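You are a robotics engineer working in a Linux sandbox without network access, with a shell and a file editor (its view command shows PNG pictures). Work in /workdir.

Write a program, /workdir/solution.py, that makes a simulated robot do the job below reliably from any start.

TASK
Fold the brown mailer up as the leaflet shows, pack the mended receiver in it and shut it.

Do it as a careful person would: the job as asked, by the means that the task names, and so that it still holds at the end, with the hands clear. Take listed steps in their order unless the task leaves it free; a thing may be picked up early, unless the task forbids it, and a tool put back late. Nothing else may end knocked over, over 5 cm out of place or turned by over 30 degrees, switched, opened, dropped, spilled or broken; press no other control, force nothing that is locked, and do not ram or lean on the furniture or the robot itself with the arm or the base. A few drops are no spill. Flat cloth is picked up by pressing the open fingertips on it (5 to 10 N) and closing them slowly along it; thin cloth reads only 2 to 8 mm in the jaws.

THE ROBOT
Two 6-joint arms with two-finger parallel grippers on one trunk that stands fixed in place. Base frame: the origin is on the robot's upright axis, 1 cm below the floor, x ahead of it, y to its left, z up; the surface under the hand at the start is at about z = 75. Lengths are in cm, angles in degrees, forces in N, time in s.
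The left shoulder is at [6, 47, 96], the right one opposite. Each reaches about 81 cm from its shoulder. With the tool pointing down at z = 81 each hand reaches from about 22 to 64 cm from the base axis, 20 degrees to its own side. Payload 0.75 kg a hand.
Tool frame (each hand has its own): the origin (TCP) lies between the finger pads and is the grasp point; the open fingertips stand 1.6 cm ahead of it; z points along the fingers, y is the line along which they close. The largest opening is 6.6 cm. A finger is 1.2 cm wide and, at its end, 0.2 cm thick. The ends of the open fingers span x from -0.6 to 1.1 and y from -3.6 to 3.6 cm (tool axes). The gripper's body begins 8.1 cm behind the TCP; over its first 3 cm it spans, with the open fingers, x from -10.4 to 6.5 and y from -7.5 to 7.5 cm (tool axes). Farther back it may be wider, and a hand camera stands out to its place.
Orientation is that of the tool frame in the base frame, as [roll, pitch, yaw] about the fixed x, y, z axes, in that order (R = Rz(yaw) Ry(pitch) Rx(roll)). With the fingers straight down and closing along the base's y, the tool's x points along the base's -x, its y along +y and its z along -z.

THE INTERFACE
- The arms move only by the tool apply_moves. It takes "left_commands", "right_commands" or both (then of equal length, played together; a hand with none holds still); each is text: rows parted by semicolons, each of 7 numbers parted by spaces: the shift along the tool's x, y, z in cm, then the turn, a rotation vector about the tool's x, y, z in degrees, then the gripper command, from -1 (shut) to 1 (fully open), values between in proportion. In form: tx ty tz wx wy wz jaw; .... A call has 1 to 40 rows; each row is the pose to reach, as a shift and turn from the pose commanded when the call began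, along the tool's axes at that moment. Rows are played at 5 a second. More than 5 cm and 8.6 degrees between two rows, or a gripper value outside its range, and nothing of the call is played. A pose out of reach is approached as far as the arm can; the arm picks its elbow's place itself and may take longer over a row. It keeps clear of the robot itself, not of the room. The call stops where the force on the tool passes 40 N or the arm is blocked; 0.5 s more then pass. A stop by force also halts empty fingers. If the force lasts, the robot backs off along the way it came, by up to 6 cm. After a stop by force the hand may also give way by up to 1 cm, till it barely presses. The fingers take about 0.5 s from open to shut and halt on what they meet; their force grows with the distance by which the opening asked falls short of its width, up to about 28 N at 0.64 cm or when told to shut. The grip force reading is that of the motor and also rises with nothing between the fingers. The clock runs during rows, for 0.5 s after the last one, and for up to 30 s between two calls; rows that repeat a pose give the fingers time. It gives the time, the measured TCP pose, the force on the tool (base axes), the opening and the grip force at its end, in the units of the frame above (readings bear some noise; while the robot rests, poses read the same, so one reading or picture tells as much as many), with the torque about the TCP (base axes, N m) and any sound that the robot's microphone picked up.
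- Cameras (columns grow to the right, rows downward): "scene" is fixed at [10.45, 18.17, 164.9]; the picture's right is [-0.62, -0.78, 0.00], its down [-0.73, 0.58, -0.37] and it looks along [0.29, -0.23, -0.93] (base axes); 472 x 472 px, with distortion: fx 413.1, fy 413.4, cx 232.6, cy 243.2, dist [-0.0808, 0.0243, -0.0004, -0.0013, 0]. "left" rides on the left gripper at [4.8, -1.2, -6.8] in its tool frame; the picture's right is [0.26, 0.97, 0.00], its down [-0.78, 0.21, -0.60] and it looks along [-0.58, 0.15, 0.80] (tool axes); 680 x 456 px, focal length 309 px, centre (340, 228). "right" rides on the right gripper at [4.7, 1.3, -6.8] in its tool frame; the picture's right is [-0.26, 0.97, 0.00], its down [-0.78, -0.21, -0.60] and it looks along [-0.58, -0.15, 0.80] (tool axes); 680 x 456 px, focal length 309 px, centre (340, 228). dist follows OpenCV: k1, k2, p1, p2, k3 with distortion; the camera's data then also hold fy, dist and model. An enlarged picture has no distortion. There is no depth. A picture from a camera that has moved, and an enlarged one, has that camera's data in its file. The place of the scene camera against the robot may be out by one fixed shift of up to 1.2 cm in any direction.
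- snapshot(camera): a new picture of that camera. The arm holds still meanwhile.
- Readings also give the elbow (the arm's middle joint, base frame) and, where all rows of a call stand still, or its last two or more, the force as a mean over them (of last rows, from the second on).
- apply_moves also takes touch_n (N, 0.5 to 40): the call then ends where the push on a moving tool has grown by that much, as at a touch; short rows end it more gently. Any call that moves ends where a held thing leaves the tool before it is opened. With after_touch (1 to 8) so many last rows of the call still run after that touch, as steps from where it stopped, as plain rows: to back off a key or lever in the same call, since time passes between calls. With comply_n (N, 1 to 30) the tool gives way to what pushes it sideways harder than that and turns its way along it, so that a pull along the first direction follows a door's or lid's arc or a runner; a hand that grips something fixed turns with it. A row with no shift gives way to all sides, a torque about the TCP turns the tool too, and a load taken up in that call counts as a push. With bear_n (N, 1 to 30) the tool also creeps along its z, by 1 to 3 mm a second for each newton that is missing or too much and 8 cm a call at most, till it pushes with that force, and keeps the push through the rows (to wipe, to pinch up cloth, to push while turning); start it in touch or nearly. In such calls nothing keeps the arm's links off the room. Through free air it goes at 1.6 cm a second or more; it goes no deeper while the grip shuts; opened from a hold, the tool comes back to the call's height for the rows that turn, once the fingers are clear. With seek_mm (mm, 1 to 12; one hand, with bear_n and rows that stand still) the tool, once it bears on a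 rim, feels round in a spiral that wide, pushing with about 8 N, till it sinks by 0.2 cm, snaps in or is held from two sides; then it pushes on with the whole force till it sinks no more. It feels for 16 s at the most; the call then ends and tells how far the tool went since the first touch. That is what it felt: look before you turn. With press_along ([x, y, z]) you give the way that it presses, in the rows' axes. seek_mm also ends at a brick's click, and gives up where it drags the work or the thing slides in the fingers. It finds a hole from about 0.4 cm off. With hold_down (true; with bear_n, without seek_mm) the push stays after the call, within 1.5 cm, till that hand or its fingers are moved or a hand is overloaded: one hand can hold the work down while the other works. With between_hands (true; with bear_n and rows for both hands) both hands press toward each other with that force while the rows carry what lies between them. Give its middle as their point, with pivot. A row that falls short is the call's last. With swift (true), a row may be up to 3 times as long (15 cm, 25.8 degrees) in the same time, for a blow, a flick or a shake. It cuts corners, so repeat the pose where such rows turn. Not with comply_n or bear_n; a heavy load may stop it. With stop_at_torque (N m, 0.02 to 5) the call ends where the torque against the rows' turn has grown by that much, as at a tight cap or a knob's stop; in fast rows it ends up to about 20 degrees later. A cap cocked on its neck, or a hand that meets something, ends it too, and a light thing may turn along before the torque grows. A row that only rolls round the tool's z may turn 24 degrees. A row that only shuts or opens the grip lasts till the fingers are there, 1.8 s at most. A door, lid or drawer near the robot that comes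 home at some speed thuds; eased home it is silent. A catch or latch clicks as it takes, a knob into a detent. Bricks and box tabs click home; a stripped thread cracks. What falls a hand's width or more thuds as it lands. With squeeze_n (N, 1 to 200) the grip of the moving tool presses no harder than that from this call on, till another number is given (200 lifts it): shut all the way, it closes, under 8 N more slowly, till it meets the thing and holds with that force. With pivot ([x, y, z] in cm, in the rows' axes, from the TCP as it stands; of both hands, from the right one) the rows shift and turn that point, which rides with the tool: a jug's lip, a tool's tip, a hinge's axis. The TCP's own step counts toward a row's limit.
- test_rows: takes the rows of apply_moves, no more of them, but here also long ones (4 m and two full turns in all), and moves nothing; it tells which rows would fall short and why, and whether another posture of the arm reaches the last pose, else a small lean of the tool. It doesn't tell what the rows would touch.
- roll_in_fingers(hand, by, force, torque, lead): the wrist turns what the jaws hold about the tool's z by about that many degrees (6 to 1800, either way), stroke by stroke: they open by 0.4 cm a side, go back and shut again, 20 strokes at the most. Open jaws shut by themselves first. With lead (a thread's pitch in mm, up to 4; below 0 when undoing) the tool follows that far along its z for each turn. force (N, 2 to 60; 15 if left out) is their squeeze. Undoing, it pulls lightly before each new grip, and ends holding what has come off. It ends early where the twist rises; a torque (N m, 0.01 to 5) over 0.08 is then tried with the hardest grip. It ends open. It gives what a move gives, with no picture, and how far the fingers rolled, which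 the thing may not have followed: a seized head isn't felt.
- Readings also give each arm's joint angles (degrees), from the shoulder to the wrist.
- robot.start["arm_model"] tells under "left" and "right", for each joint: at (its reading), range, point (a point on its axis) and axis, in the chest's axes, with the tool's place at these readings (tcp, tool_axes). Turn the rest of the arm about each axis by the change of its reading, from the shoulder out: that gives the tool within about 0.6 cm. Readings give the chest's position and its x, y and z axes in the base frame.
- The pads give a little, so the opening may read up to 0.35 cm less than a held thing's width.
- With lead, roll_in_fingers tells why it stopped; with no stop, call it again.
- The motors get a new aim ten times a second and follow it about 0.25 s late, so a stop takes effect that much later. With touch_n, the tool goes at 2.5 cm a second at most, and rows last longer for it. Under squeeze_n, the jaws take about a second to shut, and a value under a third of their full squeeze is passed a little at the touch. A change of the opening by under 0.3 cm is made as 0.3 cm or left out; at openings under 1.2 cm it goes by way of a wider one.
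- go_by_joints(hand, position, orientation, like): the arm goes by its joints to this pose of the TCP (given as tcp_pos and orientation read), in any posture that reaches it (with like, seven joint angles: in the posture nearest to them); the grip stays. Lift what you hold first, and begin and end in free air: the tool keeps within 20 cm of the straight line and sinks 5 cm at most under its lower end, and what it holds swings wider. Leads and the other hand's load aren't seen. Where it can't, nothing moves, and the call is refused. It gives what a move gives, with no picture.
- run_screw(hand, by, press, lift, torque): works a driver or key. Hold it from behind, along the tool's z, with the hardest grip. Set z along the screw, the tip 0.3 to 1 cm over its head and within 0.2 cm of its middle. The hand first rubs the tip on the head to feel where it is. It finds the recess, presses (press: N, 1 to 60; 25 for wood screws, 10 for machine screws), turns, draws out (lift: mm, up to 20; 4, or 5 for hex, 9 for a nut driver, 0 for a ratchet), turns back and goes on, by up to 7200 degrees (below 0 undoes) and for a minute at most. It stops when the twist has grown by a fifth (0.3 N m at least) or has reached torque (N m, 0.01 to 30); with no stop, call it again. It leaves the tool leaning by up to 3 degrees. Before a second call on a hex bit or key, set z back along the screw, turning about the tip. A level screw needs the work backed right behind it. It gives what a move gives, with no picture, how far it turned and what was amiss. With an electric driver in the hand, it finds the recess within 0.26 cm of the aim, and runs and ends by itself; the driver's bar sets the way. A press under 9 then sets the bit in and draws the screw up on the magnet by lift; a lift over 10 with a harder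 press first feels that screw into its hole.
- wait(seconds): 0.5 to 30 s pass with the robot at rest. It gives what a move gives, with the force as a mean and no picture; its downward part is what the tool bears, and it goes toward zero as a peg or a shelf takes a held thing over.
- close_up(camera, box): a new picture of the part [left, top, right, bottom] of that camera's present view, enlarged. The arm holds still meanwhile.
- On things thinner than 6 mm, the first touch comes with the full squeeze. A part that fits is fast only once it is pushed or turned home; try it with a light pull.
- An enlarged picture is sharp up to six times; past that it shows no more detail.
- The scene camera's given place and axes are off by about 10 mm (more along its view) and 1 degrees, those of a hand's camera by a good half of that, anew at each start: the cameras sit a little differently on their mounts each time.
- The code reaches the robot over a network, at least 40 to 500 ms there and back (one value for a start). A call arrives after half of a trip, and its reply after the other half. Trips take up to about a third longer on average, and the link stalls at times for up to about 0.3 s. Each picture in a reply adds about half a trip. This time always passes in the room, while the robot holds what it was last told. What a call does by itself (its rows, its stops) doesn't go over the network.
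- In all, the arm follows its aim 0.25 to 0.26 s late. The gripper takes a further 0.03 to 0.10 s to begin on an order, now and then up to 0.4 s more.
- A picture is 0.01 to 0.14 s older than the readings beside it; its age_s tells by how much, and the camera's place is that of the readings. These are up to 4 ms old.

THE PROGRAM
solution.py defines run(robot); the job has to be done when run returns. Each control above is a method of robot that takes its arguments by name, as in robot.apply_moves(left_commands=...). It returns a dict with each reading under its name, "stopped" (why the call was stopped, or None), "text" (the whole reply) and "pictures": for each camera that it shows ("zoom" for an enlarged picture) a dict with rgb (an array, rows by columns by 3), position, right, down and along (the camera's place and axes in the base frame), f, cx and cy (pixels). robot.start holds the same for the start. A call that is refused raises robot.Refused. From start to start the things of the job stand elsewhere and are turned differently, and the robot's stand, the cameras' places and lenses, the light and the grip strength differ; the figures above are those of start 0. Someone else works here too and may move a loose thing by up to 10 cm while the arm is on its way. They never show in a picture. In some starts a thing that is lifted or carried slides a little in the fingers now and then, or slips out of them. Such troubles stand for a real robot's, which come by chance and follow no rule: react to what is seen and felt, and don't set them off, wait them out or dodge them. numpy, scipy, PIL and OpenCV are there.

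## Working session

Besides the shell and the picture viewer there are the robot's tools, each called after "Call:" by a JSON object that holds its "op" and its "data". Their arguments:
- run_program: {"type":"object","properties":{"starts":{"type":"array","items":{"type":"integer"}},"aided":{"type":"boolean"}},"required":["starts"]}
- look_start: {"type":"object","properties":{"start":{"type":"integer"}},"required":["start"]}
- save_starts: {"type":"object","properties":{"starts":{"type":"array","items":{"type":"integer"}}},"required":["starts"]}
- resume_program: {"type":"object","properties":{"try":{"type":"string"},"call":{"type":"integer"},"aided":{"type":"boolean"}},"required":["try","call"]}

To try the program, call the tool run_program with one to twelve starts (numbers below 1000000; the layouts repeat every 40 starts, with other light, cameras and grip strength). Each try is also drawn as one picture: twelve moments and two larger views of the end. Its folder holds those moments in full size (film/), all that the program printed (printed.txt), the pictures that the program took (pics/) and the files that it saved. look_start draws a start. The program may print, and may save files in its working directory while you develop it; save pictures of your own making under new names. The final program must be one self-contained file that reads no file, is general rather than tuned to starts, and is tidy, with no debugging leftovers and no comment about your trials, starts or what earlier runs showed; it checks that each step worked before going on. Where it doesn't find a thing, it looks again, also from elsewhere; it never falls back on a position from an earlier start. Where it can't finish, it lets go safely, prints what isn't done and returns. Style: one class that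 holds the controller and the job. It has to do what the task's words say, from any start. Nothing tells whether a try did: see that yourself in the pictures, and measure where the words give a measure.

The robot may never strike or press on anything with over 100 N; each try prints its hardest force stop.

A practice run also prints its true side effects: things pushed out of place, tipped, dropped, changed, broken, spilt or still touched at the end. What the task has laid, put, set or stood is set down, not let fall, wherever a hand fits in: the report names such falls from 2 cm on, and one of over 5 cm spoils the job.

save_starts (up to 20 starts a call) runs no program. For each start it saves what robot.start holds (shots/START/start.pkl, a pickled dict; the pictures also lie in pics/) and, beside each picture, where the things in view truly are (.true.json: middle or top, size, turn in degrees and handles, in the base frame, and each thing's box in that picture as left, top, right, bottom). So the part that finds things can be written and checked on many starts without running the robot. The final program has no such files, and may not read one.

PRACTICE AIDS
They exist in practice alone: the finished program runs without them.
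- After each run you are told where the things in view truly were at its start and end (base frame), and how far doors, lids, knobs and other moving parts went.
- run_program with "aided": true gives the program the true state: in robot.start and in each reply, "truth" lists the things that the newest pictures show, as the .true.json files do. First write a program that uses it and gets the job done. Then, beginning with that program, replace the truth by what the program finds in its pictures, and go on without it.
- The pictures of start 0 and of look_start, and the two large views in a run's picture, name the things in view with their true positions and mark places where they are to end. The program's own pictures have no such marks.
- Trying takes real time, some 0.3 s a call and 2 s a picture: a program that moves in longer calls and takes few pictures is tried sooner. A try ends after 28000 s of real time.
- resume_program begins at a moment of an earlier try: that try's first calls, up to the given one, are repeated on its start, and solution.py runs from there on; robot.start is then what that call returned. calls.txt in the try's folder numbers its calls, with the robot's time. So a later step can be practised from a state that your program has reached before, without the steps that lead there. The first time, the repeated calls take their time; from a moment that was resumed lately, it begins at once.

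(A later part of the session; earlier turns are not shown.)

```bash
cd /workdir && wc -l dev/*.py && cat dev/lib.py dev/world.py dev/prim.py
```

```text
   25 dev/ana.py
   71 dev/box.py
   29 dev/draw.py
  310 dev/job.py
   29 dev/kin.py
   97 dev/lib.py
  131 dev/prim.py
   22 dev/search.py
   80 dev/vis.py
  121 dev/world.py
  915 total
import numpy as np, json, pickle, cv2, time
from scipy.spatial.transform import Rotation as Rot, Slerp
H=('left','right')
def unit(v): v=np.asarray(v,float); return v/np.linalg.norm(v)
def rz(a): return Rot.from_euler('z',a,degrees=True).as_matrix()
def rv(axis,a): return Rot.from_rotvec(unit(axis)*np.radians(a)).as_matrix()
DOWN=np.diag([-1.,1,-1])
def frame(z,y):
    z=unit(z); y=np.asarray(y,float); y=unit(y-z*(y@z)); return np.column_stack([np.cross(y,z),y,z])
def project(pic,P):
    d=np.atleast_2d(P)-pic['position']
    z=d@pic['along']; x=d@pic['right']/z; y=d@pic['down']/z
    if 'dist' in pic:
        k1,k2,p1,p2,k3=pic['dist']; r=x*x+y*y; s=1+k1*r+k2*r*r+k3*r**3
        x,y=x*s+2*p1*x*y+p2*(r+2*x*x), y*s+p1*(r+2*y*y)+2*p2*x*y
    return np.column_stack([pic['f']*x+pic['cx'],pic.get('fy',pic['f'])*y+pic['cy']])
SHORT={'front wall':'FW','back wall':'BW','left front ear':'lfe','right front ear':'rfe','left back ear':'lbe','right back ear':'rbe','left outer wall':'LO','left wall top':'LT','left inner wall':'LI','right outer wall':'RO','right wall top':'RT','right inner wall':'RI','lid':'LID','left lid wing':'lw','right lid wing':'rw','tuck flap':'tk'}
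class Rig:
    def __init__(s,robot):
        s.robot=robot; s.r=robot.start; s.logf=open('log.txt','w'); s.n=0; s.rec=[]
        s.cmd={h:s.meas(h) for h in H}; s.jaw={h:float(np.clip(s.r[h+'_finger_gap']/3.3-1,-1,1)) for h in H}
        s.T={}; s.note(s.r); s.scene=s.r.get('pictures',{}).get('scene')
    def log(s,*a): print(*a,file=s.logf,flush=True)
    def note(s,r):
        s.seen=set()
        for t in r.get('truth') or []: s.T[t['name']]=t; s.seen.add(t['name'])
    def call(s,name,**k):
        r=getattr(s.robot,name)(**k); s.n+=1; s.note(r)
        if 'left_tcp_pos' in r: s.r=r
        return r
    def meas(s,h): return np.array(s.r[h+'_tcp_pos']),Rot.from_euler('xyz',s.r[h+'_orientation'],degrees=True).as_matrix()
    def force(s,h): return np.array(s.r.get(h+'_mean force',s.r[h+'_contact_force']))
    def angles(s):
        m=s.T.get('brown mailer',{})
        return ' '.join(f"{v}={s.T['brown mailer '+k]['now']:.0f}" for k,v in SHORT.items() if 'brown mailer '+k in s.seen and abs(s.T['brown mailer '+k]['now'])>=1.5)+f" | {m.get('centre')} {m.get('yaw')} t{m.get('tilt')}"+('' if 'brown mailer' in s.seen else '(old)')
    def play(s,rows,**k):
        """rows: {hand:[(p,R,jaw)]} equal length"""
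        import re
        n=len(next(iter(rows.values()))); i=0
        while i<n:
            a={}
            for h,L in rows.items():
                p0,R0=s.cmd[h]
                a[h+'_commands']=';'.join(' '.join(f'{v:.4f}' for v in [*(R0.T@(p-p0)),*Rot.from_matrix(R0.T@R).as_rotvec(degrees=True),j]) for p,R,j in L[i:i+40])
            r=s.call('apply_moves',**a,**k)
            extra=[l for l in r['text'].split('\n') if not l.startswith(('clock','left_','right_','chest','left joints','right joints','stops so far','stopped in'))]
            if extra or r['stopped'] and 'left the tool' not in r['stopped']: s.log('  !!',s.n,(r['stopped'] or '')[:70],extra)
            slip='left the tool' in (r['stopped'] or '')
            i=i+int(re.search(r'row (\d+)',r['stopped'])[1]) if slip else min(n,i+40)
            for h,L in rows.items():
                p,R,j=L[i-1]; s.jaw[h]=j; s.cmd[h]=(np.array(p,float),R)
            if slip:
                for h in H: s.sync(h,*s.cmd[h])
                continue
            s.rec.append(dict(n=s.n,cmd=dict(s.cmd),jaw=dict(s.jaw),r={k:v for k,v in r.items() if k!='pictures'}))
            if r['stopped']: s.save(); raise RuntimeError('stopped')
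            if any('out of reach' in l for l in extra): s.save(); raise RuntimeError('short')
        return r
    def path(s,step=2.0,turn=7.0,hold=0,**k):
        ways={h:k.pop(h) for h in H if h in k}
        ways={h:[w] if isinstance(w,tuple) else w for h,w in ways.items()}
        rows={h:[] for h in ways}; cur={h:(*s.cmd[h],s.jaw[h]) for h in ways}
        for i in range(max(len(w) for w in ways.values())):
            tg={}; n=1
            for h,w in ways.items():
                t=list(w[min(i,len(w)-1)])+[None]*2
                tg[h]=tuple(cur[h][j] if t[j] is None else np.asarray(t[j],float) for j in range(3))
                n=max(n,int(np.ceil(np.linalg.norm(tg[h][0]-cur[h][0])/step-1e-6)),int(np.ceil(np.degrees(Rot.from_matrix(cur[h][1].T@tg[h][1]).magnitude())/turn-1e-6)))
            for h in ways:
                w=Rot.from_matrix(cur[h][1].T@tg[h][1]).as_rotvec()
                for j in range(1,n+1):
                    f=j/n; rows[h].append((cur[h][0]*(1-f)+tg[h][0]*f,cur[h][1]@Rot.from_rotvec(w*f).as_matrix(),float(np.clip(cur[h][2]*(1-f)+tg[h][2]*f,-1,1))))
            cur=tg
        for h in rows: rows[h]+=[rows[h][-1]]*hold
        return s.play(rows,**k)
    def sync(s,h,p,R):
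        r=s.call('go_by_joints',hand=h,position=[float(v) for v in p],orientation=[float(v) for v in Rot.from_matrix(R).as_euler('xyz',degrees=True)]); s.cmd[h]=(np.array(p,float),R); return r
    def snap(s,cam):
        r=s.call('snapshot',camera=cam); p=r['pictures'][cam]
        if cam=='scene': s.scene=p
        s.rec.append(dict(n=s.n,cam=cam,cmd=dict(s.cmd),jaw=dict(s.jaw),r={k:v for k,v in s.r.items() if k!='pictures'},truth=r.get('truth')))
        return p
    def zoom(s,P,half):
        if s.scene is None: s.snap('scene')
        c=project(s.scene,P)[0]; w=half*s.scene['f']/((np.array(P)-s.scene['position'])@s.scene['along']); w=min(w,235)
        c=np.clip(c,w,471-w)
        r=s.call('close_up',camera='scene',box=[int(c[0]-w),int(c[1]-w),int(c[0]+w),int(c[1]+w)])
        s.rec.append(dict(n=s.n,cam='zoom',cmd=dict(s.cmd),jaw=dict(s.jaw),r={k:v for k,v in s.r.items() if k!='pictures'},truth=r.get('truth')))
        return r['pictures']['zoom']
    def truth_frame(s):
        m=s.T['brown mailer']; c=np.array(m['centre']); y=m['yaw']
        a=s.T.get('brown mailer left outer wall'); b=s.T.get('brown mailer right outer wall')
        if a and b:
            d=np.array(b['pivot'])-a['pivot']; y2=np.degrees(np.arctan2(d[1],d[0]))
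            if abs(y2-y)<1: y=(y+y2)/2
        return c-[0,0,0.15],rz(y)
    def save(s): pickle.dump(s.rec,open('rec.pkl','wb'))
from lib import *
from kin import *
from vis import *
import box
np.set_printoptions(precision=2,suppress=True,linewidth=200)
CAM=lambda m:np.column_stack([m['right'],m['down'],m['along']])
def calibrate(h,shots,o,M,log=print):
    mx=fit_mount(h,[p['rgb'] for p,_ in shots])[0]; mc=moved(nominal_cam(h),mx); D=[]
    for p,r in shots:
        t=np.array(r[h+'_tcp_pos']); R=Rot.from_euler('xyz',r[h+'_orientation'],degrees=True).as_matrix(); q=q6(r,h)
        p=dict(p,position=t+R@mc['position'],**{k:R@mc[k] for k in('right','down','along')})
        f=fit_cam(p,o,M,t)
        if f is None or f[1]<100 or f[2]>.4: continue
        m=moved(p,f[0],t); D.append((q,t,R,m['position'],CAM(m),jac(h,q),grav(h,q)))
    def f(x):
        out=[]
        for q,t,R,mp,mR,J,g in D:
            t2,R2=apply(x,t,R,J,g)
            out+=[*(t2+R2@mc['position']-mp)/.06,*Rot.from_matrix(R2@CAM(mc)@mR.T).as_rotvec(degrees=True)/.15]
        return np.r_[out,x/np.r_[[1.]*6,[.15]*3,[.5]*3,[.3]*6]]
    x=least_squares(f,np.zeros(18)).x
    log(h,len(D),x,(f(x)[:-18].reshape(-1,6)*np.r_[[.06]*3,[.15]*3]).std(0))
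    return x,mc
def apply(x,t,R,J,g):
    d=J@np.radians(x[:6]+x[12:18]*g); Rt=Rot.from_rotvec(d[3:]).as_matrix()@R
    return t+d[:3]+Rt@x[6:9],Rt@Rot.from_rotvec(x[9:12],degrees=True).as_matrix()
def lean(h,out,fwd,spin=0):
    """tool axes in the mailer frame: body leans to own side by out, toward the lid by fwd; spin 0: jaws along v, camera on own side"""
    s=-SIDE[h]; z=-unit([s*np.tan(np.radians(out)),np.tan(np.radians(fwd)),1])
    return frame(z,rz(s*spin)@[0,-s,0])

TIP=np.array([.28,0,1.6])
SAG=np.array([0,.16,.12,.7,.7,0]); W0=np.array([.15,.3,.25,.17,.2,.17]); W1=np.array([0,.08,.09,0,0,0])
COMP=np.degrees(1/np.array([43,265,227,78,37,10.4]))
def W(p=None,R=None,j=None,f=0,F=None,n=None): return dict(p=p,R=R,j=j,f=f,F=F,n=n)
class World(Rig):
    """poses are fingertip poses in the mailer frame"""
    def setup(s,cal,o=None,M=None):
        s.cal=cal; s.o,s.M=s.truth_frame() if o is None else (o,M); s.des={}; s.F={h:np.zeros(3) for h in H}; s.sg={}; s.qd={}
        for h in H:
            s.sync(h,[38,30*SIDE[h],95],rz(-90)@lean(h,20,0)); s.des[h]=s.now(h); s.sg[h]=np.zeros(6); s.qd[h]=q6(s.r,h)
    def true(s,h,t,R):
        q=ik(h,t,R)
        if q is None: raise RuntimeError(f'{h} cannot reach {t}')
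        return apply(s.cal[h][0],t,R,jac(h,q),grav(h,q))
    def read(s,h,t,R):
        a,A=t,R
        for _ in range(2): b,B=s.true(h,a,A); a=a+t-b; A=R@B.T@A
        return a,A
    def now(s,h):
        t,R=s.true(h,*s.meas(h)); return s.M.T@(t+R@TIP-s.o),s.M.T@R
    def tip(s,h,f=0):
        p,R=s.now(h); return p+R[:,1]*f*s.r[h+'_finger_gap']/2
    def go(s,step=1.5,turn=6.,hold=1,**k):
        """waypoint: dict(p,R,j,f,F,n)"""
        ways={h:k.pop(h) for h in H if h in k}
        ways={h:[w] if isinstance(w,dict) else w for h,w in ways.items()}
        still=None
        if len(ways)==1:
            (h,w),=ways.items(); o=H[h=='left']
            if s.F[o][2]<-5 and getattr(s,'brace',1): still=o; ways[o]=[W(F=None if t['F'] is None else np.r_[-.8*(t['F']*np.ones(3))[:2],s.F[o][2]]) for t in w]
        rows={h:[] for h in ways}; cur={h:(*s.des[h],s.jaw[h],s.F[h]) for h in ways}
        for i in range(max(len(w) for w in ways.values())):
            tg={}; n=1
            for h,w in ways.items():
                t=w[min(i,len(w)-1)]
                p,R,j,F=(cur[h][j] if t.get(c) is None else np.asarray(t[c],float) for j,c in enumerate('pRjF'))
                if t.get('f'): p=p-R[:,1]*t['f']*(j+1)*1.65
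                tg[h]=(p,R,j,F*np.ones(3))
                n=max(n,t.get('n') or 1,int(np.ceil(np.linalg.norm(p-cur[h][0])/step-1e-6)),int(np.ceil(np.degrees(Rot.from_matrix(cur[h][1].T@R).magnitude())/turn-1e-6)),int(np.ceil(np.linalg.norm(F-cur[h][3])/3)),int(np.ceil(abs(j-cur[h][2])/.5)))
            far=max(np.linalg.norm(tg[h][0]-cur[h][0]) for h in ways)/n
            for h in ways:
                w=Rot.from_matrix(cur[h][1].T@tg[h][1]).as_rotvec()
                for j in [*range(1,n),*([n-.45,n-.2,n-.07] if far>.9 and i==max(len(w) for w in ways.values())-1 else []),n]:
                    f=j/n; m=lambda i:cur[h][i]*(1-f)+tg[h][i]*f
                    rows[h].append((m(0),cur[h][1]@Rot.from_rotvec(w*f).as_matrix(),float(np.clip(m(2),-1,1)),m(3)))
            cur=tg
        out={}; N=len(next(iter(rows.values())))
        c=min(box.clearance({h:(*rows[h][i][:2],(rows[h][i][2]+1)*3.3) if h in rows else (*s.des[h],(s.jaw[h]+1)*3.3) for h in H},s.o,s.M) for i in range(N-1,-1,-4))
        if c[0]<.6: s.log('  clearance',s.n+1,round(c[0],1),c[1])
        if c[0]<-.1 and 'leaflet' not in c[1]: raise RuntimeError('clash')
        for h in rows:
            out[h]=[]; warned=False
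            for p,R,j,F in rows[h]+[rows[h][-1]]*hold:
                Rw=s.M@R; q=ik(h,*s.read(h,s.o+s.M@p-Rw@TIP,Rw)); g=grav(h,q); Fw=s.M@F/100
                if (q[4]<8 or abs(q[5])>170) and not warned: s.log('  wrist',h,p,q); warned=True
                tq=COMP*(jac(h,q).T@np.r_[Fw,np.cross(Rw@TIP,Fw)])
                s.sg[h]=np.clip(s.sg[h]+(h!=still)*(q+tq-s.qd[h])/.05,-1,1); s.qd[h]=q+tq
                out[h].append((*fk(h,q-SAG*g+s.sg[h]*(W0+W1*abs(g))+tq),j))
            s.des[h]=cur[h][:2]; s.F[h]=cur[h][3]
        return s.play(out,**k)
    def reframe(s,o,M):
        for h in H: s.des[h]=(M.T@(s.o+s.M@s.des[h][0]-o),M.T@s.M@s.des[h][1]); s.F[h]=M.T@s.M@s.F[h]
        s.o,s.M=o,M
    def relocate(s):
        P={'front wall':(0,-5.15),'back wall':(0,5.15),'left outer wall':(-8.32,0),'right outer wall':(8.32,0)}
        a=[(0,0)]; b=[s.T['brown mailer']['centre'][:2]]
        for k,p in P.items():
            if 'brown mailer '+k in s.seen: a.append(p); b.append(s.T['brown mailer '+k]['pivot'][:2])
        a=np.array(a,float)@[1,1j]; b=np.array(b)@[1,1j]; z=((b-b.mean())*(a-a.mean()).conj()).sum()+30*np.exp(1j*np.radians(s.T['brown mailer']['yaw'])); z/=abs(z); c=b.mean()-z*a.mean()
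        s.reframe(np.array([c.real,c.imag,s.o[2]]),rz(np.degrees(np.angle(z))))
    def load_est(s,h):
        """force the tip exerts, from the joints' deflection"""
        q=ik(h,*s.meas(h)); g=grav(h,q); e=ik(h,*s.cmd[h])+SAG*g-q; J=jac(h,q); w=W0+W1*abs(g)
        A=COMP[:,None]*(J[:3].T+np.cross(J[3:].T,s.meas(h)[1]@TIP))/100
        return s.M.T@np.linalg.lstsq(A/w[:,None],e/w-s.sg[h],rcond=None)[0]
    def look(s,tag,p=(0,0,2),half=16,f=(0,0),cam=None):
        if cam: s.snap(cam)
        else: s.zoom(s.o+s.M@np.array(p,float),half)
        s.log(s.n,tag,*[f"{h[0].upper()}{s.tip(h,f[i]).round(1)} e{(s.now(h)[0]-s.des[h][0]).round(1)} F{s.load_est(h).round(1)}".replace('  ',' ').replace('[ ','[') for i,h in enumerate(H)],s.angles())
        s.rec[-1]['view']=dict(tag=tag,hands={h:(*s.now(h),s.r[h+'_finger_gap']) for h in H},T=dict(s.T),o=s.o,M=s.M)
        s.keep(); s.save()
    def keep(s):
        pickle.dump({k:getattr(s,k) for k in('cmd','jaw','cal','o','M','n','T','des','sg','qd','r','F')},open(f'state{s.n}.pkl','wb'))
    def load(s,f):
        for k,v in pickle.load(open(f,'rb')).items(): setattr(s,k,v)
LAST=[]
def resume(robot,f):
    d=pickle.load(open('/workdir/runs/'+f+'.pkl','rb'))
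    if 'left_tcp_pos' not in robot.start: robot.start={**d['r'],**robot.start}
    g=World(robot); LAST[:]=[g]; g.load('/workdir/runs/'+f+'.pkl'); return g
from world import *
Z=np.array([0,0,1.]); U=np.array([1.,0,0]); V=np.array([0,1.,0])
A=lambda *a:np.array(a,float)
def radial(d,a): return np.cos(np.radians(a))*d+np.sin(np.radians(a))*Z
def ang(g,k): return g.T['brown mailer '+{b:a for a,b in SHORT.items()}[k]]['now']
def begin(robot):
    g=World(robot); g.setup(pickle.load(open('/workdir/dev/cal21.pkl','rb')),np.array([37.2,6.4,74.12]),rz(-94.8)); return g
def hold(g,h,u,v,R,F=14,j=1):
    g.go(**{h:[W(A(u,v,7),R,j,F=0),W(A(u,v,1))]},step=3); g.go(**{h:[W(A(u,v,.4)),W(F=-F*Z)]},step=.3)
def free(g,h,z=8):
    p=g.des[h][0]; g.go(**{h:[W(F=0),W(A(p[0],p[1],z))]},step=2)
def test(g,**k):
    a={}
    for h,(p,R,j) in k.items():
        Rw=g.M@R; t,Q=g.read(h,g.o+g.M@p-Rw@TIP,Rw); p0,R0=g.cmd[h]
        a[h+'_commands']=' '.join(f'{v:.4f}' for v in [*(R0.T@(t-p0)),*Rot.from_matrix(R0.T@Q).as_rotvec(degrees=True),j])
    return g.call('test_rows',**a)['text']
S={'left':-1,'right':1}
OTHER={'left':'right','right':'left'}
def drag(g,x,y,yaw,u=12,v=0):
    P={h:A(S[h]*u,v,.3) for h in H}
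    g.go(**{h:[W(P[h]+7*Z,lean(h,25,0),-1,F=0),W(P[h]+.8*Z)] for h in H},step=3)
    g.go(**{h:[W(P[h]),W(F=-8*Z)] for h in H},step=.3)
    P={h:A(*g.now(h)[0][:2],.3) for h in H}
    g.reframe(A(x,y,g.o[2]),rz(yaw)); e={h:P[h]-g.des[h][0] for h in H}
    g.go(**{h:W(P[h],lean(h,25,0),F=-8*Z+2.5*unit(e[h])) for h in H},step=.8)
    for i in range(3):
        e={h:(P[h]-g.now(h)[0])*[1,1,0] for h in H}; g.log('drag',e)
        if max(np.linalg.norm(x) for x in e.values())<.5: break
        g.go(**{h:W(g.des[h][0]+e[h]) for h in H},step=.3)
    g.go(**{h:[W(A(*g.now(h)[0][:2],.3),F=-5*Z),W(F=0),W(g.now(h)[0]+1.5*Z,n=2),W(P[h]+7*Z)] for h in H})
def edge_lift(g,h,c,d,L,R,J,f,top,push=7.5,down=13,rep=None,turn=None):
    """c: hinge point in line with the push, d: outward, L: distance of the edge"""
    o=OTHER[h]
    g.go(**{h:[W(c+(L+.5)*d+6*Z,R,J,f,0),W(c+(L+.5)*d+1*Z,R,J,f)]},step=3)
    g.go(**{h:[W(c+(L+.4)*d,R,J,f),W(F=-3*Z)]},step=.3); rep and rep('planted')
    g.go(**{h:[W(c+L*d,R,J,f,-2*d-3*Z),W(F=-push*d-2*Z)],o:[W(F=-down*Z+2*d),W(F=-down*Z+push*d)]},step=.2); rep and rep('pushed')
    for a in [5,*range(10,top+1,10)]:
        r=radial(d,a); Q=R if turn is None else rv(np.cross(d,Z),turn(a))@R
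        g.go(**{h:W(c+L*r,Q,J,f,-push*r),o:W(F=-down*Z+(push-1.5)*d*np.cos(np.radians(a)))},step=.25,hold=0); rep and rep(a)
def pinch_lift(g,h,c,d,L,R,top,down=15,N=6,span=6.05,drop=.16):
    """c: hinge point (z 0.15), d: outward, L: distance of the edge, R: upright tool"""
    ax=np.cross(d,Z); P=c+(L-span)*d+.15*Z
    def at(a,F,gap=None,dz=0,less=0):
        e=c+L*radial(d,a)-drop*radial(d,a+90)-P; t=np.degrees(np.arctan2(e[2],e@d)); gap=gap or np.linalg.norm(e)
        return W(P+unit(e)*gap/2+dz*Z,rv(ax,t)@R,(gap-less)/3.3-1,F=-F*Z)
    g.go(**{h:[at(0,0,6.6,5),at(0,0,6.6,1)]},step=3)
    for i in range(4):
        g.go(**{h:[at(0,0,6.6),at(0,down,6.6)]},step=.3)
        g.go(**{h:at(0,down,less=.8)},hold=4,squeeze_n=N); gap=g.r[h+'_finger_gap']; grip=g.r[h+'_grip_force']
        g.go(**{h:[at(a,down,less=span-gap+.6) for a in range(10,top+1,10)]},turn=4.5,hold=0)
        ok=g.r[h+'_grip_force']>1.5; g.log(' pinch',gap,grip,g.r[h+'_finger_gap'],g.r[h+'_grip_force'],g.angles())
        g.go(**{h:[at(top,3,6.6),at(top,0,6.6,1.5),at(0,0,6.6,4)]},squeeze_n=200); g.log('  free',g.angles())
        if ok: return True
        g.snap(h); g.relocate(); g.go(**{h:at(0,0,6.6,1)})

def wedge_wall(g,h,sv,rep):
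    s=S[h]; o=OTHER[h]; d=sv*V; c=A(0,5.15*sv,.15); R=lean(h,55,0)
    def at(a,u,r=4.2,R=R,off=.45): return W(c+s*u*U+r*radial(d,a)-off*radial(d,a+90),R,-1)
    hold(g,o,-2*s,-1*sv,lean(o,50,0),10,-1)
    g.go(**{h:[W(A(s*15,9.2*sv,7),R,-1),W(A(s*13.6,9.0*sv,1.5))]},step=3)
    g.go(**{h:[W(A(s*13.2,9.0*sv,.55))]},step=.4); rep('low')
    g.go(**{h:[W(A(s*10,9.1*sv,.6))]},step=.4); rep('in')
    g.go(**{h:[W(A(s*7.7,9.2*sv,.7))]},step=.4); rep('under'); g.look('under')
    for a,u in ((30,7.5),(45,7.2),(60,7),(75,6.7),(90,6.5),(105,6.3),(120,6.3),(135,6.3)):
        g.go(**{h:at(a,u)},step=.5,hold=0); rep(a)
    g.look('135')
    g.go(**{o:[W(F=0),W(g.des[o][0]+A(-2*s,0,1)),W(A(-16*s,0,3))]},step=2); rep('unheld')
    for a in (150,160,170):
        g.go(**{h:at(a,6.3,R=lean(h,45,0))},step=.5,hold=0); rep(a)
    g.look('170')
    g.go(**{h:[at(a,6.3) for a in (150,130,110,90,70)]},step=.8); rep('rel')
    g.go(**{h:[at(60,16),W(A(s*18,7*sv,9))]},step=2); g.look('done'); g.relocate()

def low(R): return -np.sign(R[2,1])
def dig(g,h,c,d,L,R,top,push=5,rep=None):
    """lift a flat flap by its edge with the lower finger"""
    f=low(R); z0=(.21*abs(R[2,1])-.15)*Z
    g.go(**{h:[W(c+(L+.6)*d+4*Z,R,1,f,0),W(c+(L+.4)*d+Z,R,1,f)]},step=3)
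    g.go(**{h:[W(c+(L+.3)*d+z0,R,1,f),W(F=-2*Z),W(c+L*d+z0,R,1,f,-push*d-1.5*Z)]},step=.3)
    g.go(**{h:[W(c+L*radial(d,a)+z0,R,1,f,-push*radial(d,a)) for a in np.linspace(0,top,6)[1:]]},step=.2); rep and rep('dug')
    g.go(**{h:[W(F=0),W(c+(L+.7)*radial(d,top),R,1,f)]},step=.5); rep and rep('let go')
def raise_wall(g,h,sv,rep,top=95):
    s=S[h]; d=sv*V; c=A(0,5.15*sv,.15); R=lean(h,61,0,-90*sv); f=low(R)
    dig(g,h,A(7.99*s,7.0*sv,.15),s*U,4.69,lean(h,10,0,-90*sv),27,4,rep=rep)
    g.go(**{h:[W(A(13.4*s,7.9*sv,1.2),R,1,f)]}); g.go(**{h:[W(A(13.2*s,7.9*sv,.33),R,1,f)]},step=.3); rep('low')
    g.go(**{h:[W(A(11.5*s,8.1*sv,.35),R,1,f)]},step=.4); rep('in')
    g.go(**{h:[W(A(9.5*s,8.8*sv,.5),R,1,f),W(A(7.6*s,9.2*sv,.55),rz(12*s*sv)@R,1,f)]},step=.4); rep('in')
    def at(a,u=7.3,k=0,r=4.1,off=.3): return W(c+s*u*U+r*radial(d,a)-off*radial(d,a+90),rz(12*s*sv)@lean(h,61-7*a/90,0,-sv*max(0,90-a)),1,f,k*(.8+.025*a)*radial(d,a+90))
    for a,u in ((15,7.5),(25,7.4),(40,7.4),(55,7.4),(70,7.3),(85,7.3),(top,7.3)):
        g.go(**{h:at(a,u,1)},step=.5); rep(a)
        if ang(g,'BW' if sv>0 else 'FW')<a-20: raise RuntimeError('lost')
    g.look('up')
    g.go(**{h:[at(80),at(65),at(50),at(50,14.5)]},step=1); rep('out')
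    g.go(**{h:W(A(s*18,7*sv,9))},step=2)
def overfold(g,h,sv,rep,top=168):
    s=S[h]; o=OTHER[h]; d=sv*V; c=A(0,5.15*sv,.15)
    def at(a,u=6.3,k=0,r=4.2,off=.45): return W(c+s*u*U+r*radial(d,a)-off*radial(d,a+90),rz(s*sv*np.interp(a,[90,130],[20,0]))@lean(h,np.interp(a,[120,165],[52,40]),0),-1,0,k*(.4+.028*a)*radial(d,a+90))
    g.go(**{h:[W(A(s*17,10*sv,7),at(30)['R'],-1),at(25,14)]},step=2)
    g.go(**{h:[at(25,9),at(35,7.5),at(50,6.6)]},step=.6); rep('behind')
    for a in (65,80,95,110,125,135): g.go(**{h:at(a,k=min(1,(a-45)/50))},step=.5,hold=0); rep(a)
    g.look('135')
    g.go(**{o:[W(F=0),W(g.des[o][0]+A(-2*s,0,1)),W(A(-17*s,g.des[o][0][1],2))]},step=2); rep('unheld')
    for a in (150,160,top): g.go(**{h:at(a,k=1)},step=.5,hold=0); rep(a)
    g.look('top')
    g.go(**{h:[at(a) for a in (150,130,110,90,70)]},step=.8); rep('rel')
    g.go(**{h:[at(60,16),W(A(s*18,7*sv,9))]},step=2); g.look('done'); g.relocate()
def guarded(f):
    def run(robot):
        try: f(robot)
        except Exception as e:
            import traceback; print('ABORT',repr(e),[f'{t.name}:{t.lineno}' for t in traceback.extract_tb(e.__traceback__)])
        for g in LAST: g.save()
    return run
def check(h,w,angs,o=A(39.7,1,74.1),M=rz(-90),lim=.8):
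    R=w['R']; j=w['j']; p=w['p']-R[:,1]*w['f']*(j+1)*1.65; q=ik(h,o+M@p-M@R@TIP,M@R)
    Q=(np.vstack(box.hand_parts(h,(j+1)*3.3))@R.T+p)@M.T+[o[0],0,0]
    return f"{h[0]} q{None if q is None else q.round(0)} leaf{(60+.27*Q[:,2]-Q[:,0]).min():.0f} body{np.where(Q[:,2]<15,Q[:,0],99).min()-17.7:.0f} "+box.card_clear(h,p,R,(j+1)*3.3,angs,lim)
def wall_grip(h,sv,a,j,psi=40,back=0,F=0):
    s=S[h]; d=sv*V; R=rv(np.cross(d,Z),a-90)@lean(h,90-psi,0)
    return W(A(6.6*s,5.15*sv,.15)+4.0*radial(d,a)-back*R[:,2],R,j,0,F)
def wall_press(h,sv,a,k=0,off=.45,u=4,r=4.2):
    s=S[h]; d=sv*V; R=rv(np.cross(d,Z),np.interp(a,[90,165],[-35,20]))@lean(h,25,0)
    return W(A(u*s,5.15*sv,.15)+r*radial(d,a)-off*radial(d,a+90),R,-1,0,-k*Z)
def mix(a,keys,Rs): return Slerp(keys,Rot.from_matrix(Rs))(np.clip(a,keys[0],keys[-1])).as_matrix()
def wall_push(h,sv,a,k=0,off=.2,u=6.7,r=4.1,back=0,ar=None):
    s=S[h]; d=sv*V; ar=a if ar is None else ar
    flat=lambda a:rv(np.cross(d,Z),a-90)@lean(h,55,0)
    R=mix(ar,[30,90,125,168],[flat(32),flat(80),rz(50*s*sv)@lean(h,42,0),rz(65*s*sv)@lean(h,20,0)])
    M=k*.28*(.44*a+6)/r
    return W(A(u*s,5.15*sv,.15)+r*radial(d,a)-off*radial(d,a+90)-back*R[:,2],R,1,-s*sv,M*(radial(d,a+90)-np.interp(a,[120,160],[.7,.3])*radial(d,a)))
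```

```bash
cd /workdir && cat dev/kin.py dev/vis.py dev/box.py; cat show; cat solution.py
```

```text
import numpy as np
from scipy.spatial.transform import Rotation as Rot
SIDE={'left':1,'right':-1}
def Rz(a): c,s=np.cos(a),np.sin(a); return np.array([[c,-s,0],[s,c,0],[0,0,1.]])
def Ry(a): c,s=np.cos(a),np.sin(a); return np.array([[c,0,s],[0,1.,0],[-s,0,c]])
def q6(r,h): return np.array(r[h+'_joint angles'])[[0,1,3,4,5,6]]
def fk(h,q,full=False):
    s=-SIDE[h]; a=np.radians(q); p0=np.array([6,-47*s,96.])
    R0=Rz(s*a[0]); R1=R0@Ry(a[1]); p1=p0+R1@[5.955,0,30]; R2=R1@Ry(a[2]); p2=p1+R2[:,2]*30
    R3=R2@Rz(s*a[3]); R4=R3@Ry(a[4]); R5=R4@Rz(s*a[5]); p=p2+R5[:,2]*19.97
    if full: return p,R5,np.array([p0,p0,p1,p2,p2,p2]),np.array([R0[:,2]*s,R1[:,1],R2[:,1],R2[:,2]*s,R3[:,1],R4[:,2]*s])
    return p,R5
def ik(h,p,R,flip=False):
    s=-SIDE[h]; w=p-R[:,2]*19.97-[6,-47*s,96.]; y=np.arctan2(w[1],w[0]); r=np.hypot(w[0],w[1]); d=np.hypot(r,w[2]); L=np.hypot(30,5.955); b=np.arctan2(5.955,30)
    c=(d*d-L*L-900)/(60*L)
    if abs(c)>1: return None
    e=np.arccos(c); a1=np.arctan2(r,w[2])-np.arctan2(30*np.sin(e),L+30*np.cos(e))-b; a2=e+b
    W=(Rz(y)@Ry(a1+a2)).T@R; f=-1 if flip else 1
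    a4=f*np.arccos(np.clip(W[2,2],-1,1)); a3=np.arctan2(f*W[1,2],f*W[0,2]); a5=np.arctan2(f*W[2,1],-f*W[2,0])
    return np.degrees([s*y,a1,a2,s*a3,a4,s*a5])
def jac(h,q):
    p,R,P,A=fk(h,q,True); return np.vstack([np.cross(A,p-P).T,A.T])
def grav(h,q):
    """gravity torque about each joint, N m (rough masses)"""
    p,R,P,A=fk(h,q,True)
    ms=[(0.79,P[1]+(P[2]-P[1])*.69,1),(0.32,P[2]+(P[3]-P[2])*.45,2),(0.41,P[2]+(P[3]-P[2])*.86,3),(0.12,P[3]+R[:,2]*4.7,4),(0.6,P[3]+R[:,2]*10.5-R[:,0]*1.5,5)]
    t=np.zeros(6)
    for m,c,k in ms: t[:k+1]+=(np.cross(c-P[:k+1],[0,0,-.0981*m])*A[:k+1]).sum(1)
    return t
import numpy as np, cv2
from scipy.spatial.transform import Rotation as Rot
from scipy.optimize import least_squares
from scipy.ndimage import map_coordinates
from lib import project,unit,rz
HALF=[(0,-9.35),(0.55,-9.5),(0.95,-9.9),(1.12,-10.45),(8.0,-10.45),(8.0,-10.25),(10.2,-10.1),(12.68,-8.65),(12.68,-5.9),(12.25,-5.45),(12.25,-5.32),(13.63,-5.32),(13.63,-4.9),(19.33,-4.57),(19.33,-1.15),(19.63,-0.8),(19.63,0.8),(19.33,1.15),(19.33,4.57),(13.63,4.9),(13.63,5.32),(12.25,5.32),(12.25,5.45),(12.68,5.9),(12.68,8.65),(10.2,10.1),(8.0,10.25),(8.0,10.46),(7.25,10.46),(7.25,10.65),(7.9,10.8),(8.6,11.15),(9.25,11.65),(10.15,12.65),(11.0,13.95),(11.57,15.0),(11.57,18.25),(7.25,19.85),(7.25,20.4),(6.75,20.4),(6.75,22.95),(6.58,23.8),(6.1,24.5),(5.39,24.98),(4.5,25.15),(0,25.15)]
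OUT=np.array(HALF+[(-u,v) for u,v in HALF[-2:0:-1]])
def samples(poly,step=0.5,minlen=0.6):
    P=[];N=[]
    for a,b in zip(poly,np.roll(poly,-1,0)):
        L=np.linalg.norm(b-a)
        if L<minlen: continue
        n=max(1,int(L/step)); d=(b-a)/L
        for t in (np.arange(n)+.5)/n: P.append(a+(b-a)*t); N.append([d[1],-d[0]])
    return np.array(P),np.array(N)
def moved(pic,x,about=None):
    R=Rot.from_rotvec(x[3:6],degrees=True).as_matrix(); q=dict(pic)
    c=pic['position'] if about is None else about
    q['position']=c+R@(pic['position']-c)+x[:3]
    for k in('right','down','along'): q[k]=R@pic[k]
    return q
def maps(pic):
    f=cv2.GaussianBlur(pic['rgb'].astype(np.float32),(0,0),0.7)
    return f[...,0]-f[...,2], f.max(2)
def find_edges(pic,P,N,reach,mp):
    warm,val=mp
    a=project(pic,P); T=np.cross([0,0,1.],N); t=project(pic,P+T*.05)-a; t/=np.linalg.norm(t,axis=1)[:,None]
    n=np.column_stack([t[:,1],-t[:,0]]); n*=np.sign(((project(pic,P+N*.05)-a)*n).sum(1))[:,None]
    s=np.arange(-reach-3,reach+3.1,0.5); q=a[:,None]+s[None,:,None]*n[:,None]-0.5
    w=map_coordinates(warm,[q[...,1],q[...,0]],order=1,cval=np.nan); v=map_coordinates(val,[q[...,1],q[...,0]],order=1,cval=0)
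    g=np.nan_to_num(w[:,4:-8]-w[:,8:-4]); vin=v[:,:-12]; vout=v[:,12:]
    ok=(vout>0.3*vin)&(np.nan_to_num(w[:,:-12])>0.12*vin)&(np.nan_to_num(w[:,12:],nan=999)<0.5*np.nan_to_num(w[:,:-12])*vout/(vin+1))
    sc=g*ok/(1+(s[6:-6]/reach)**2); k=sc.argmax(1); i=np.arange(len(k))
    good=(sc[i,k]>8)&(k>0)&(k<g.shape[1]-1)&((P-pic['position'])@pic['along']>2)
    k=np.clip(k,1,g.shape[1]-2); den=g[i,k-1]-2*g[i,k]+g[i,k+1]
    d=s[6:-6][k]+np.clip(0.25*(g[i,k-1]-g[i,k+1])/np.minimum(den,-1e-3),-.5,.5)
    return a+d[:,None]*n,n,good
def fit_cam(pic,o,M,about=None,x0=None):
    P2,N2=samples(OUT); P=o+np.column_stack([P2,np.full(len(P2),.3)])@M.T; N=np.column_stack([N2,np.zeros(len(N2))])@M.T
    mp=maps(pic); x=np.zeros(6) if x0 is None else x0
    for reach in (40,30,20,12,8,5,3,3):
        e,n,g=find_edges(moved(pic,x,about),P,N,reach,mp)
        if g.sum()<15: return None
        f=lambda x:np.r_[((project(moved(pic,x,about),P[g])-e[g])*n[g]).sum(1),x*np.r_[[.5]*3,[.1]*3]*reach/6]
        x=least_squares(f,x,loss='cauchy',f_scale=reach/5).x
    r=f(x)[:-6]
    return x,g.sum(),np.median(abs(r)),(P2[g],N2[g],r)

FING=np.array([[1.427,4.804,-1.51],[.776,3.514,1.6],[.776,3.3,1.6],[-.204,3.3,1.6],[-1.27,3.582,-1.51]])
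def nominal_cam(h):
    s=1 if h=='left' else -1
    al=unit([-.5764,.153*s,.8027]); ri=np.array([.256*s,.9667,0]); ri=unit(ri-al*(ri@al))
    return dict(position=np.array([4.77,-1.28*s,-6.78]),right=ri,down=np.cross(al,ri),along=al,f=308.8,cx=340.,cy=228.)
def finger_samples(F):
    P=[];T=[]
    for sg in (1,-1):
        G=F*[1,sg,1]
        for a,b,n in ((0,1,14),(2,3,10),(3,4,14)):
            for t in np.linspace(.1,.9,n): P.append(G[a]+(G[b]-G[a])*t); T.append((G[b]-G[a])*sg)
    return np.array(P),np.array(T)
def finger_edges(cam,val,F,shift=None,reach=6):
    P,T=finger_samples(F); a=project(cam,P); t=project(cam,P+T*.01)-a; t/=np.linalg.norm(t,axis=1)[:,None]; n=np.column_stack([-t[:,1],t[:,0]])
    at=lambda q:map_coordinates(val,[q[...,1]-.5,q[...,0]-.5],order=1,mode='nearest')
    if shift:
        S=np.stack(np.meshgrid(np.arange(-shift,shift+1,2),np.arange(-shift,shift+1,2)),-1).reshape(-1,1,2); k=len(a)//2
        for sl in (slice(0,k),slice(k,None)):
            sc=np.clip(at(a[sl]+S+3*n[sl])-at(a[sl]+S-3*n[sl]),-.6,.6).sum(1); a[sl]+=S[sc.argmax(),0]
    s=np.arange(-reach,reach+.1,.5); w=np.exp(at(a[:,None]+s[None,:,None]*n[:,None])); g=w[:,3:]-w[:,:-3]; k=g.argmax(1); i=np.arange(len(k))
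    good=(k>0)&(k<g.shape[1]-1)&(g[i,k]>10); k=np.clip(k,1,g.shape[1]-2)
    d=s[k]+.75+np.clip(.25*(g[i,k-1]-g[i,k+1])/np.minimum(g[i,k-1]-2*g[i,k]+g[i,k+1],-1e-3),-.5,.5)
    return a+d[:,None]*n,n,good
def fit_mount(h,rgbs,F=None):
    F=FING if F is None else F
    val=np.log(np.max([cv2.GaussianBlur(r.astype(np.float32).mean(2),(0,0),.7) for r in rgbs],0)+8)
    cam=nominal_cam(h); x=np.zeros(6); P,_=finger_samples(F)
    for sh,reach in ((70,6),(10,5),(0,4),(0,3)):
        e,n,g=finger_edges(moved(cam,x),val,F,sh,reach)
        f=lambda x:np.r_[((project(moved(cam,x),P[g])-e[g])*n[g]).sum(1),x*1.0]
        x=least_squares(f,x,loss='soft_l1').x
    return x,(e,n,g),np.median(abs(f(x)[:-6]))
import numpy as np
from lib import rv,rz
from scipy.spatial import ConvexHull
def sym(h): return h+[(-u,v) for u,v in h[::-1] if u!=0]
def mir(h): return h+[(u,-v) for u,v in h[::-1]]
EAR=[(7.99,5.45),(12.25,5.45),(12.68,5.9),(12.68,8.65),(10.2,10.1),(7.99,10.25)]
WING=[(7.21,10.65),(7.9,10.8),(8.6,11.15),(9.25,11.65),(10.15,12.65),(11.0,13.95),(11.57,15.0),(11.57,18.25),(7.21,19.85)]
PAN={'base':(None,None,None,sym([(8.32,-5.15),(8.32,5.15)])),
 'FW':('base',(0,-5.15),(-1,0),sym([(0,-9.35),(.55,-9.5),(.95,-9.9),(1.12,-10.45),(8,-10.45),(8,-5.15)])),
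 'BW':('base',(0,5.15),(1,0),sym([(8,5.15),(8,10.46)])),
 'LID':('BW',(0,10.46),(1,0),sym([(7.25,10.46),(7.25,20.4)])),
 'tk':('LID',(0,20.4),(1,0),sym([(6.75,20.4),(6.75,22.95),(6.58,23.8),(6.1,24.5),(5.39,24.98),(4.5,25.15)]))}
for s,l,L in ((1,'r','R'),(-1,'l','L')):
    m=lambda P:[(s*u,v) for u,v in P][::s]
    PAN[l+'fe']=('FW',(7.99*s,0),(0,-s),m([(u,-v) for u,v in EAR[::-1]])); PAN[l+'be']=('BW',(7.99*s,0),(0,-s),m(EAR)); PAN[l+'w']=('LID',(7.21*s,0),(0,-s),m(WING))
    PAN[L+'O']=('base',(8.32*s,0),(0,-s),m(mir([(8.32,-5.15),(8.85,-5.32),(13.63,-5.32)])))
    PAN[L+'T']=(L+'O',(13.63*s,0),(0,-s),m(mir([(13.63,-4.9),(14.31,-4.87)])))
    PAN[L+'I']=(L+'T',(14.31*s,0),(0,-s),m(mir([(14.31,-4.87),(19.33,-4.57),(19.33,-1.15),(19.63,-.8)])))
def frames(ang):
    F={'base':(np.eye(3),np.zeros(3))}
    for n,(par,pv,ax,_) in PAN.items():
        if par:
            R=rv([*ax,0],ang.get(n,0)); c=np.array([*pv,.15]); A,t=F[par]; F[n]=(A@R,t+A@(c-R@c))
    return F
def polys(ang,z=.15):
    return {n:np.column_stack([PAN[n][3],np.full(len(PAN[n][3]),z)])@R.T+t for n,(R,t) in frames(ang).items()}
def bx(x,y,z): return np.array([(a,b,c) for a in x for b in y for c in z],float)
def hand_parts(h,gap):
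    """convex parts in tool axes, origin at the fingertips"""
    f=np.vstack([bx((-.2,.78),(0,.21),(1.6,)),bx((-2.0,1.85),(.46,2.3),(-3.6,)),bx((-2.65,2.7),(.6,2.6),(-5,)),bx((-2,2),(.65,2.6),(-7.6,))])+[0,gap/2,0]
    cy=-1.4 if h=='left' else 1.4
    P=[f,f*[1,-1,1],bx((-3.2,2),(-7.5,7.5),(-8.1,-10.8)),bx((4.2,6.5),(cy-1.1,cy+1.1),(-7,-9.4)),bx((-11,-5.5),(-2.4,2.4),(-10.5,-15)),bx((-3,3),(-3,3),(-10.8,-22))]
    return [p-[.28,0,1.6] for p in P]
import functools
@functools.lru_cache(None)
def hulls(h,gap):
    out=[]
    for P in hand_parts(h,gap):
        C=ConvexHull(P); E={tuple(sorted((t[i],t[i-1]))) for t in C.simplices for i in range(3)}
        out.append((np.vstack([np.linspace(P[a],P[b],int(np.linalg.norm(P[a]-P[b])/.7)+2) for a,b in E]),np.unique(C.equations.round(4),axis=0)))
    return out
NAMES=['f+','f-','rail','cam','dummy','body']
def inside(Q,h,p,R,gap):
    q=(Q-p)@R; return min(((q@e[:,:3].T+e[:,3]).max(1).min(),NAMES[i]) for i,(_,e) in enumerate(hulls(h,round(gap*2)/2)))
def clearance(hands,O=None,M=None):
    out=[]
    for h,o in (('left','right'),('right','left')):
        p,R,gap=hands[h]
        for i,(P,_) in enumerate(hulls(h,round(gap*2)/2)):
            Q=P@R.T+p; d,n=inside(Q,o,*hands[o]); out.append((d,f'{h} {NAMES[i]}/{n}'))
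            if i>1: out.append((Q[:,2].min(),f'{h} {NAMES[i]}/table'))
            if O is not None: out.append(((60+.27*Q[:,2]-(Q@M.T+O)[:,0]).min(),f'{h} {NAMES[i]}/leaflet'))
    return min(out)
import cv2
@functools.lru_cache(None)
def cloud(n):
    P=np.array(PAN[n][3],float); out=[np.linspace(a,b,int(np.linalg.norm(a-b)/.25)+2) for a,b in zip(P,np.roll(P,-1,0))]
    G=np.stack(np.meshgrid(*[np.arange(P[:,i].min(),P[:,i].max(),.35) for i in (0,1)]),-1).reshape(-1,2)
    out.append(np.array([g for g in G if cv2.pointPolygonTest(P.astype(np.float32),tuple(g),False)>0]).reshape(-1,2))
    Q=np.vstack(out); return np.column_stack([Q,np.full(len(Q),.15)])
def card_clear(h,p,R,gap,ang,lim=.8):
    out=[]
    for n,(A,t) in frames(ang).items():
        Q=cloud(n)@A.T+t; q=(Q-p)@R
        for i,(_,e) in enumerate(hulls(h,round(gap*10)/10)):
            D=(q@e[:,:3].T+e[:,3]).max(1)-.15
            if D.min()<lim: out.append((round(float(D.min()),2),n,NAMES[i],round(float(-q[D.argmin(),2]),1)))
    for i,(P,_) in enumerate(hulls(h,round(gap*10)/10)):
        z=(P@R.T+p)[:,2].min()
        if z<lim: out.append((round(float(z),2),'table',NAMES[i],0))
    return ' '.join(f'{n}/{a}@{d}:{c}' for c,n,a,d in sorted(out))
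#!/bin/bash
# show [cols] [width] [run] : log + montage of the latest run
R=${3:-$(ls -d runs/* | sort -V | tail -1)}; echo $R; sed "s/  */ /g; s/\[ /[/g" $R/log.txt | cut -c1-300; tail -5 $R/printed.txt
python3 tmp/mont.py tmp/a.png ${1:-5} ${2:-320} $(ls $R/pics/*.png | grep -v /000_ | tail -${N:-3})
import sys; sys.path.insert(0,'/workdir/dev')
from job import *
@guarded
def run(robot):
    g=resume(robot,'084_start21/state159'); h='left'; o='right'; rep=reporter(g,h,only='FW BW LO LT LI'); g.relocate()
    grip_front(g,o); g.look('held'); g.relocate()
    reroll(g,h,rep); drop_front(g,o); g.go(right=W(A(18,-2,10))); g.look('done'); g.snap('scene')
```

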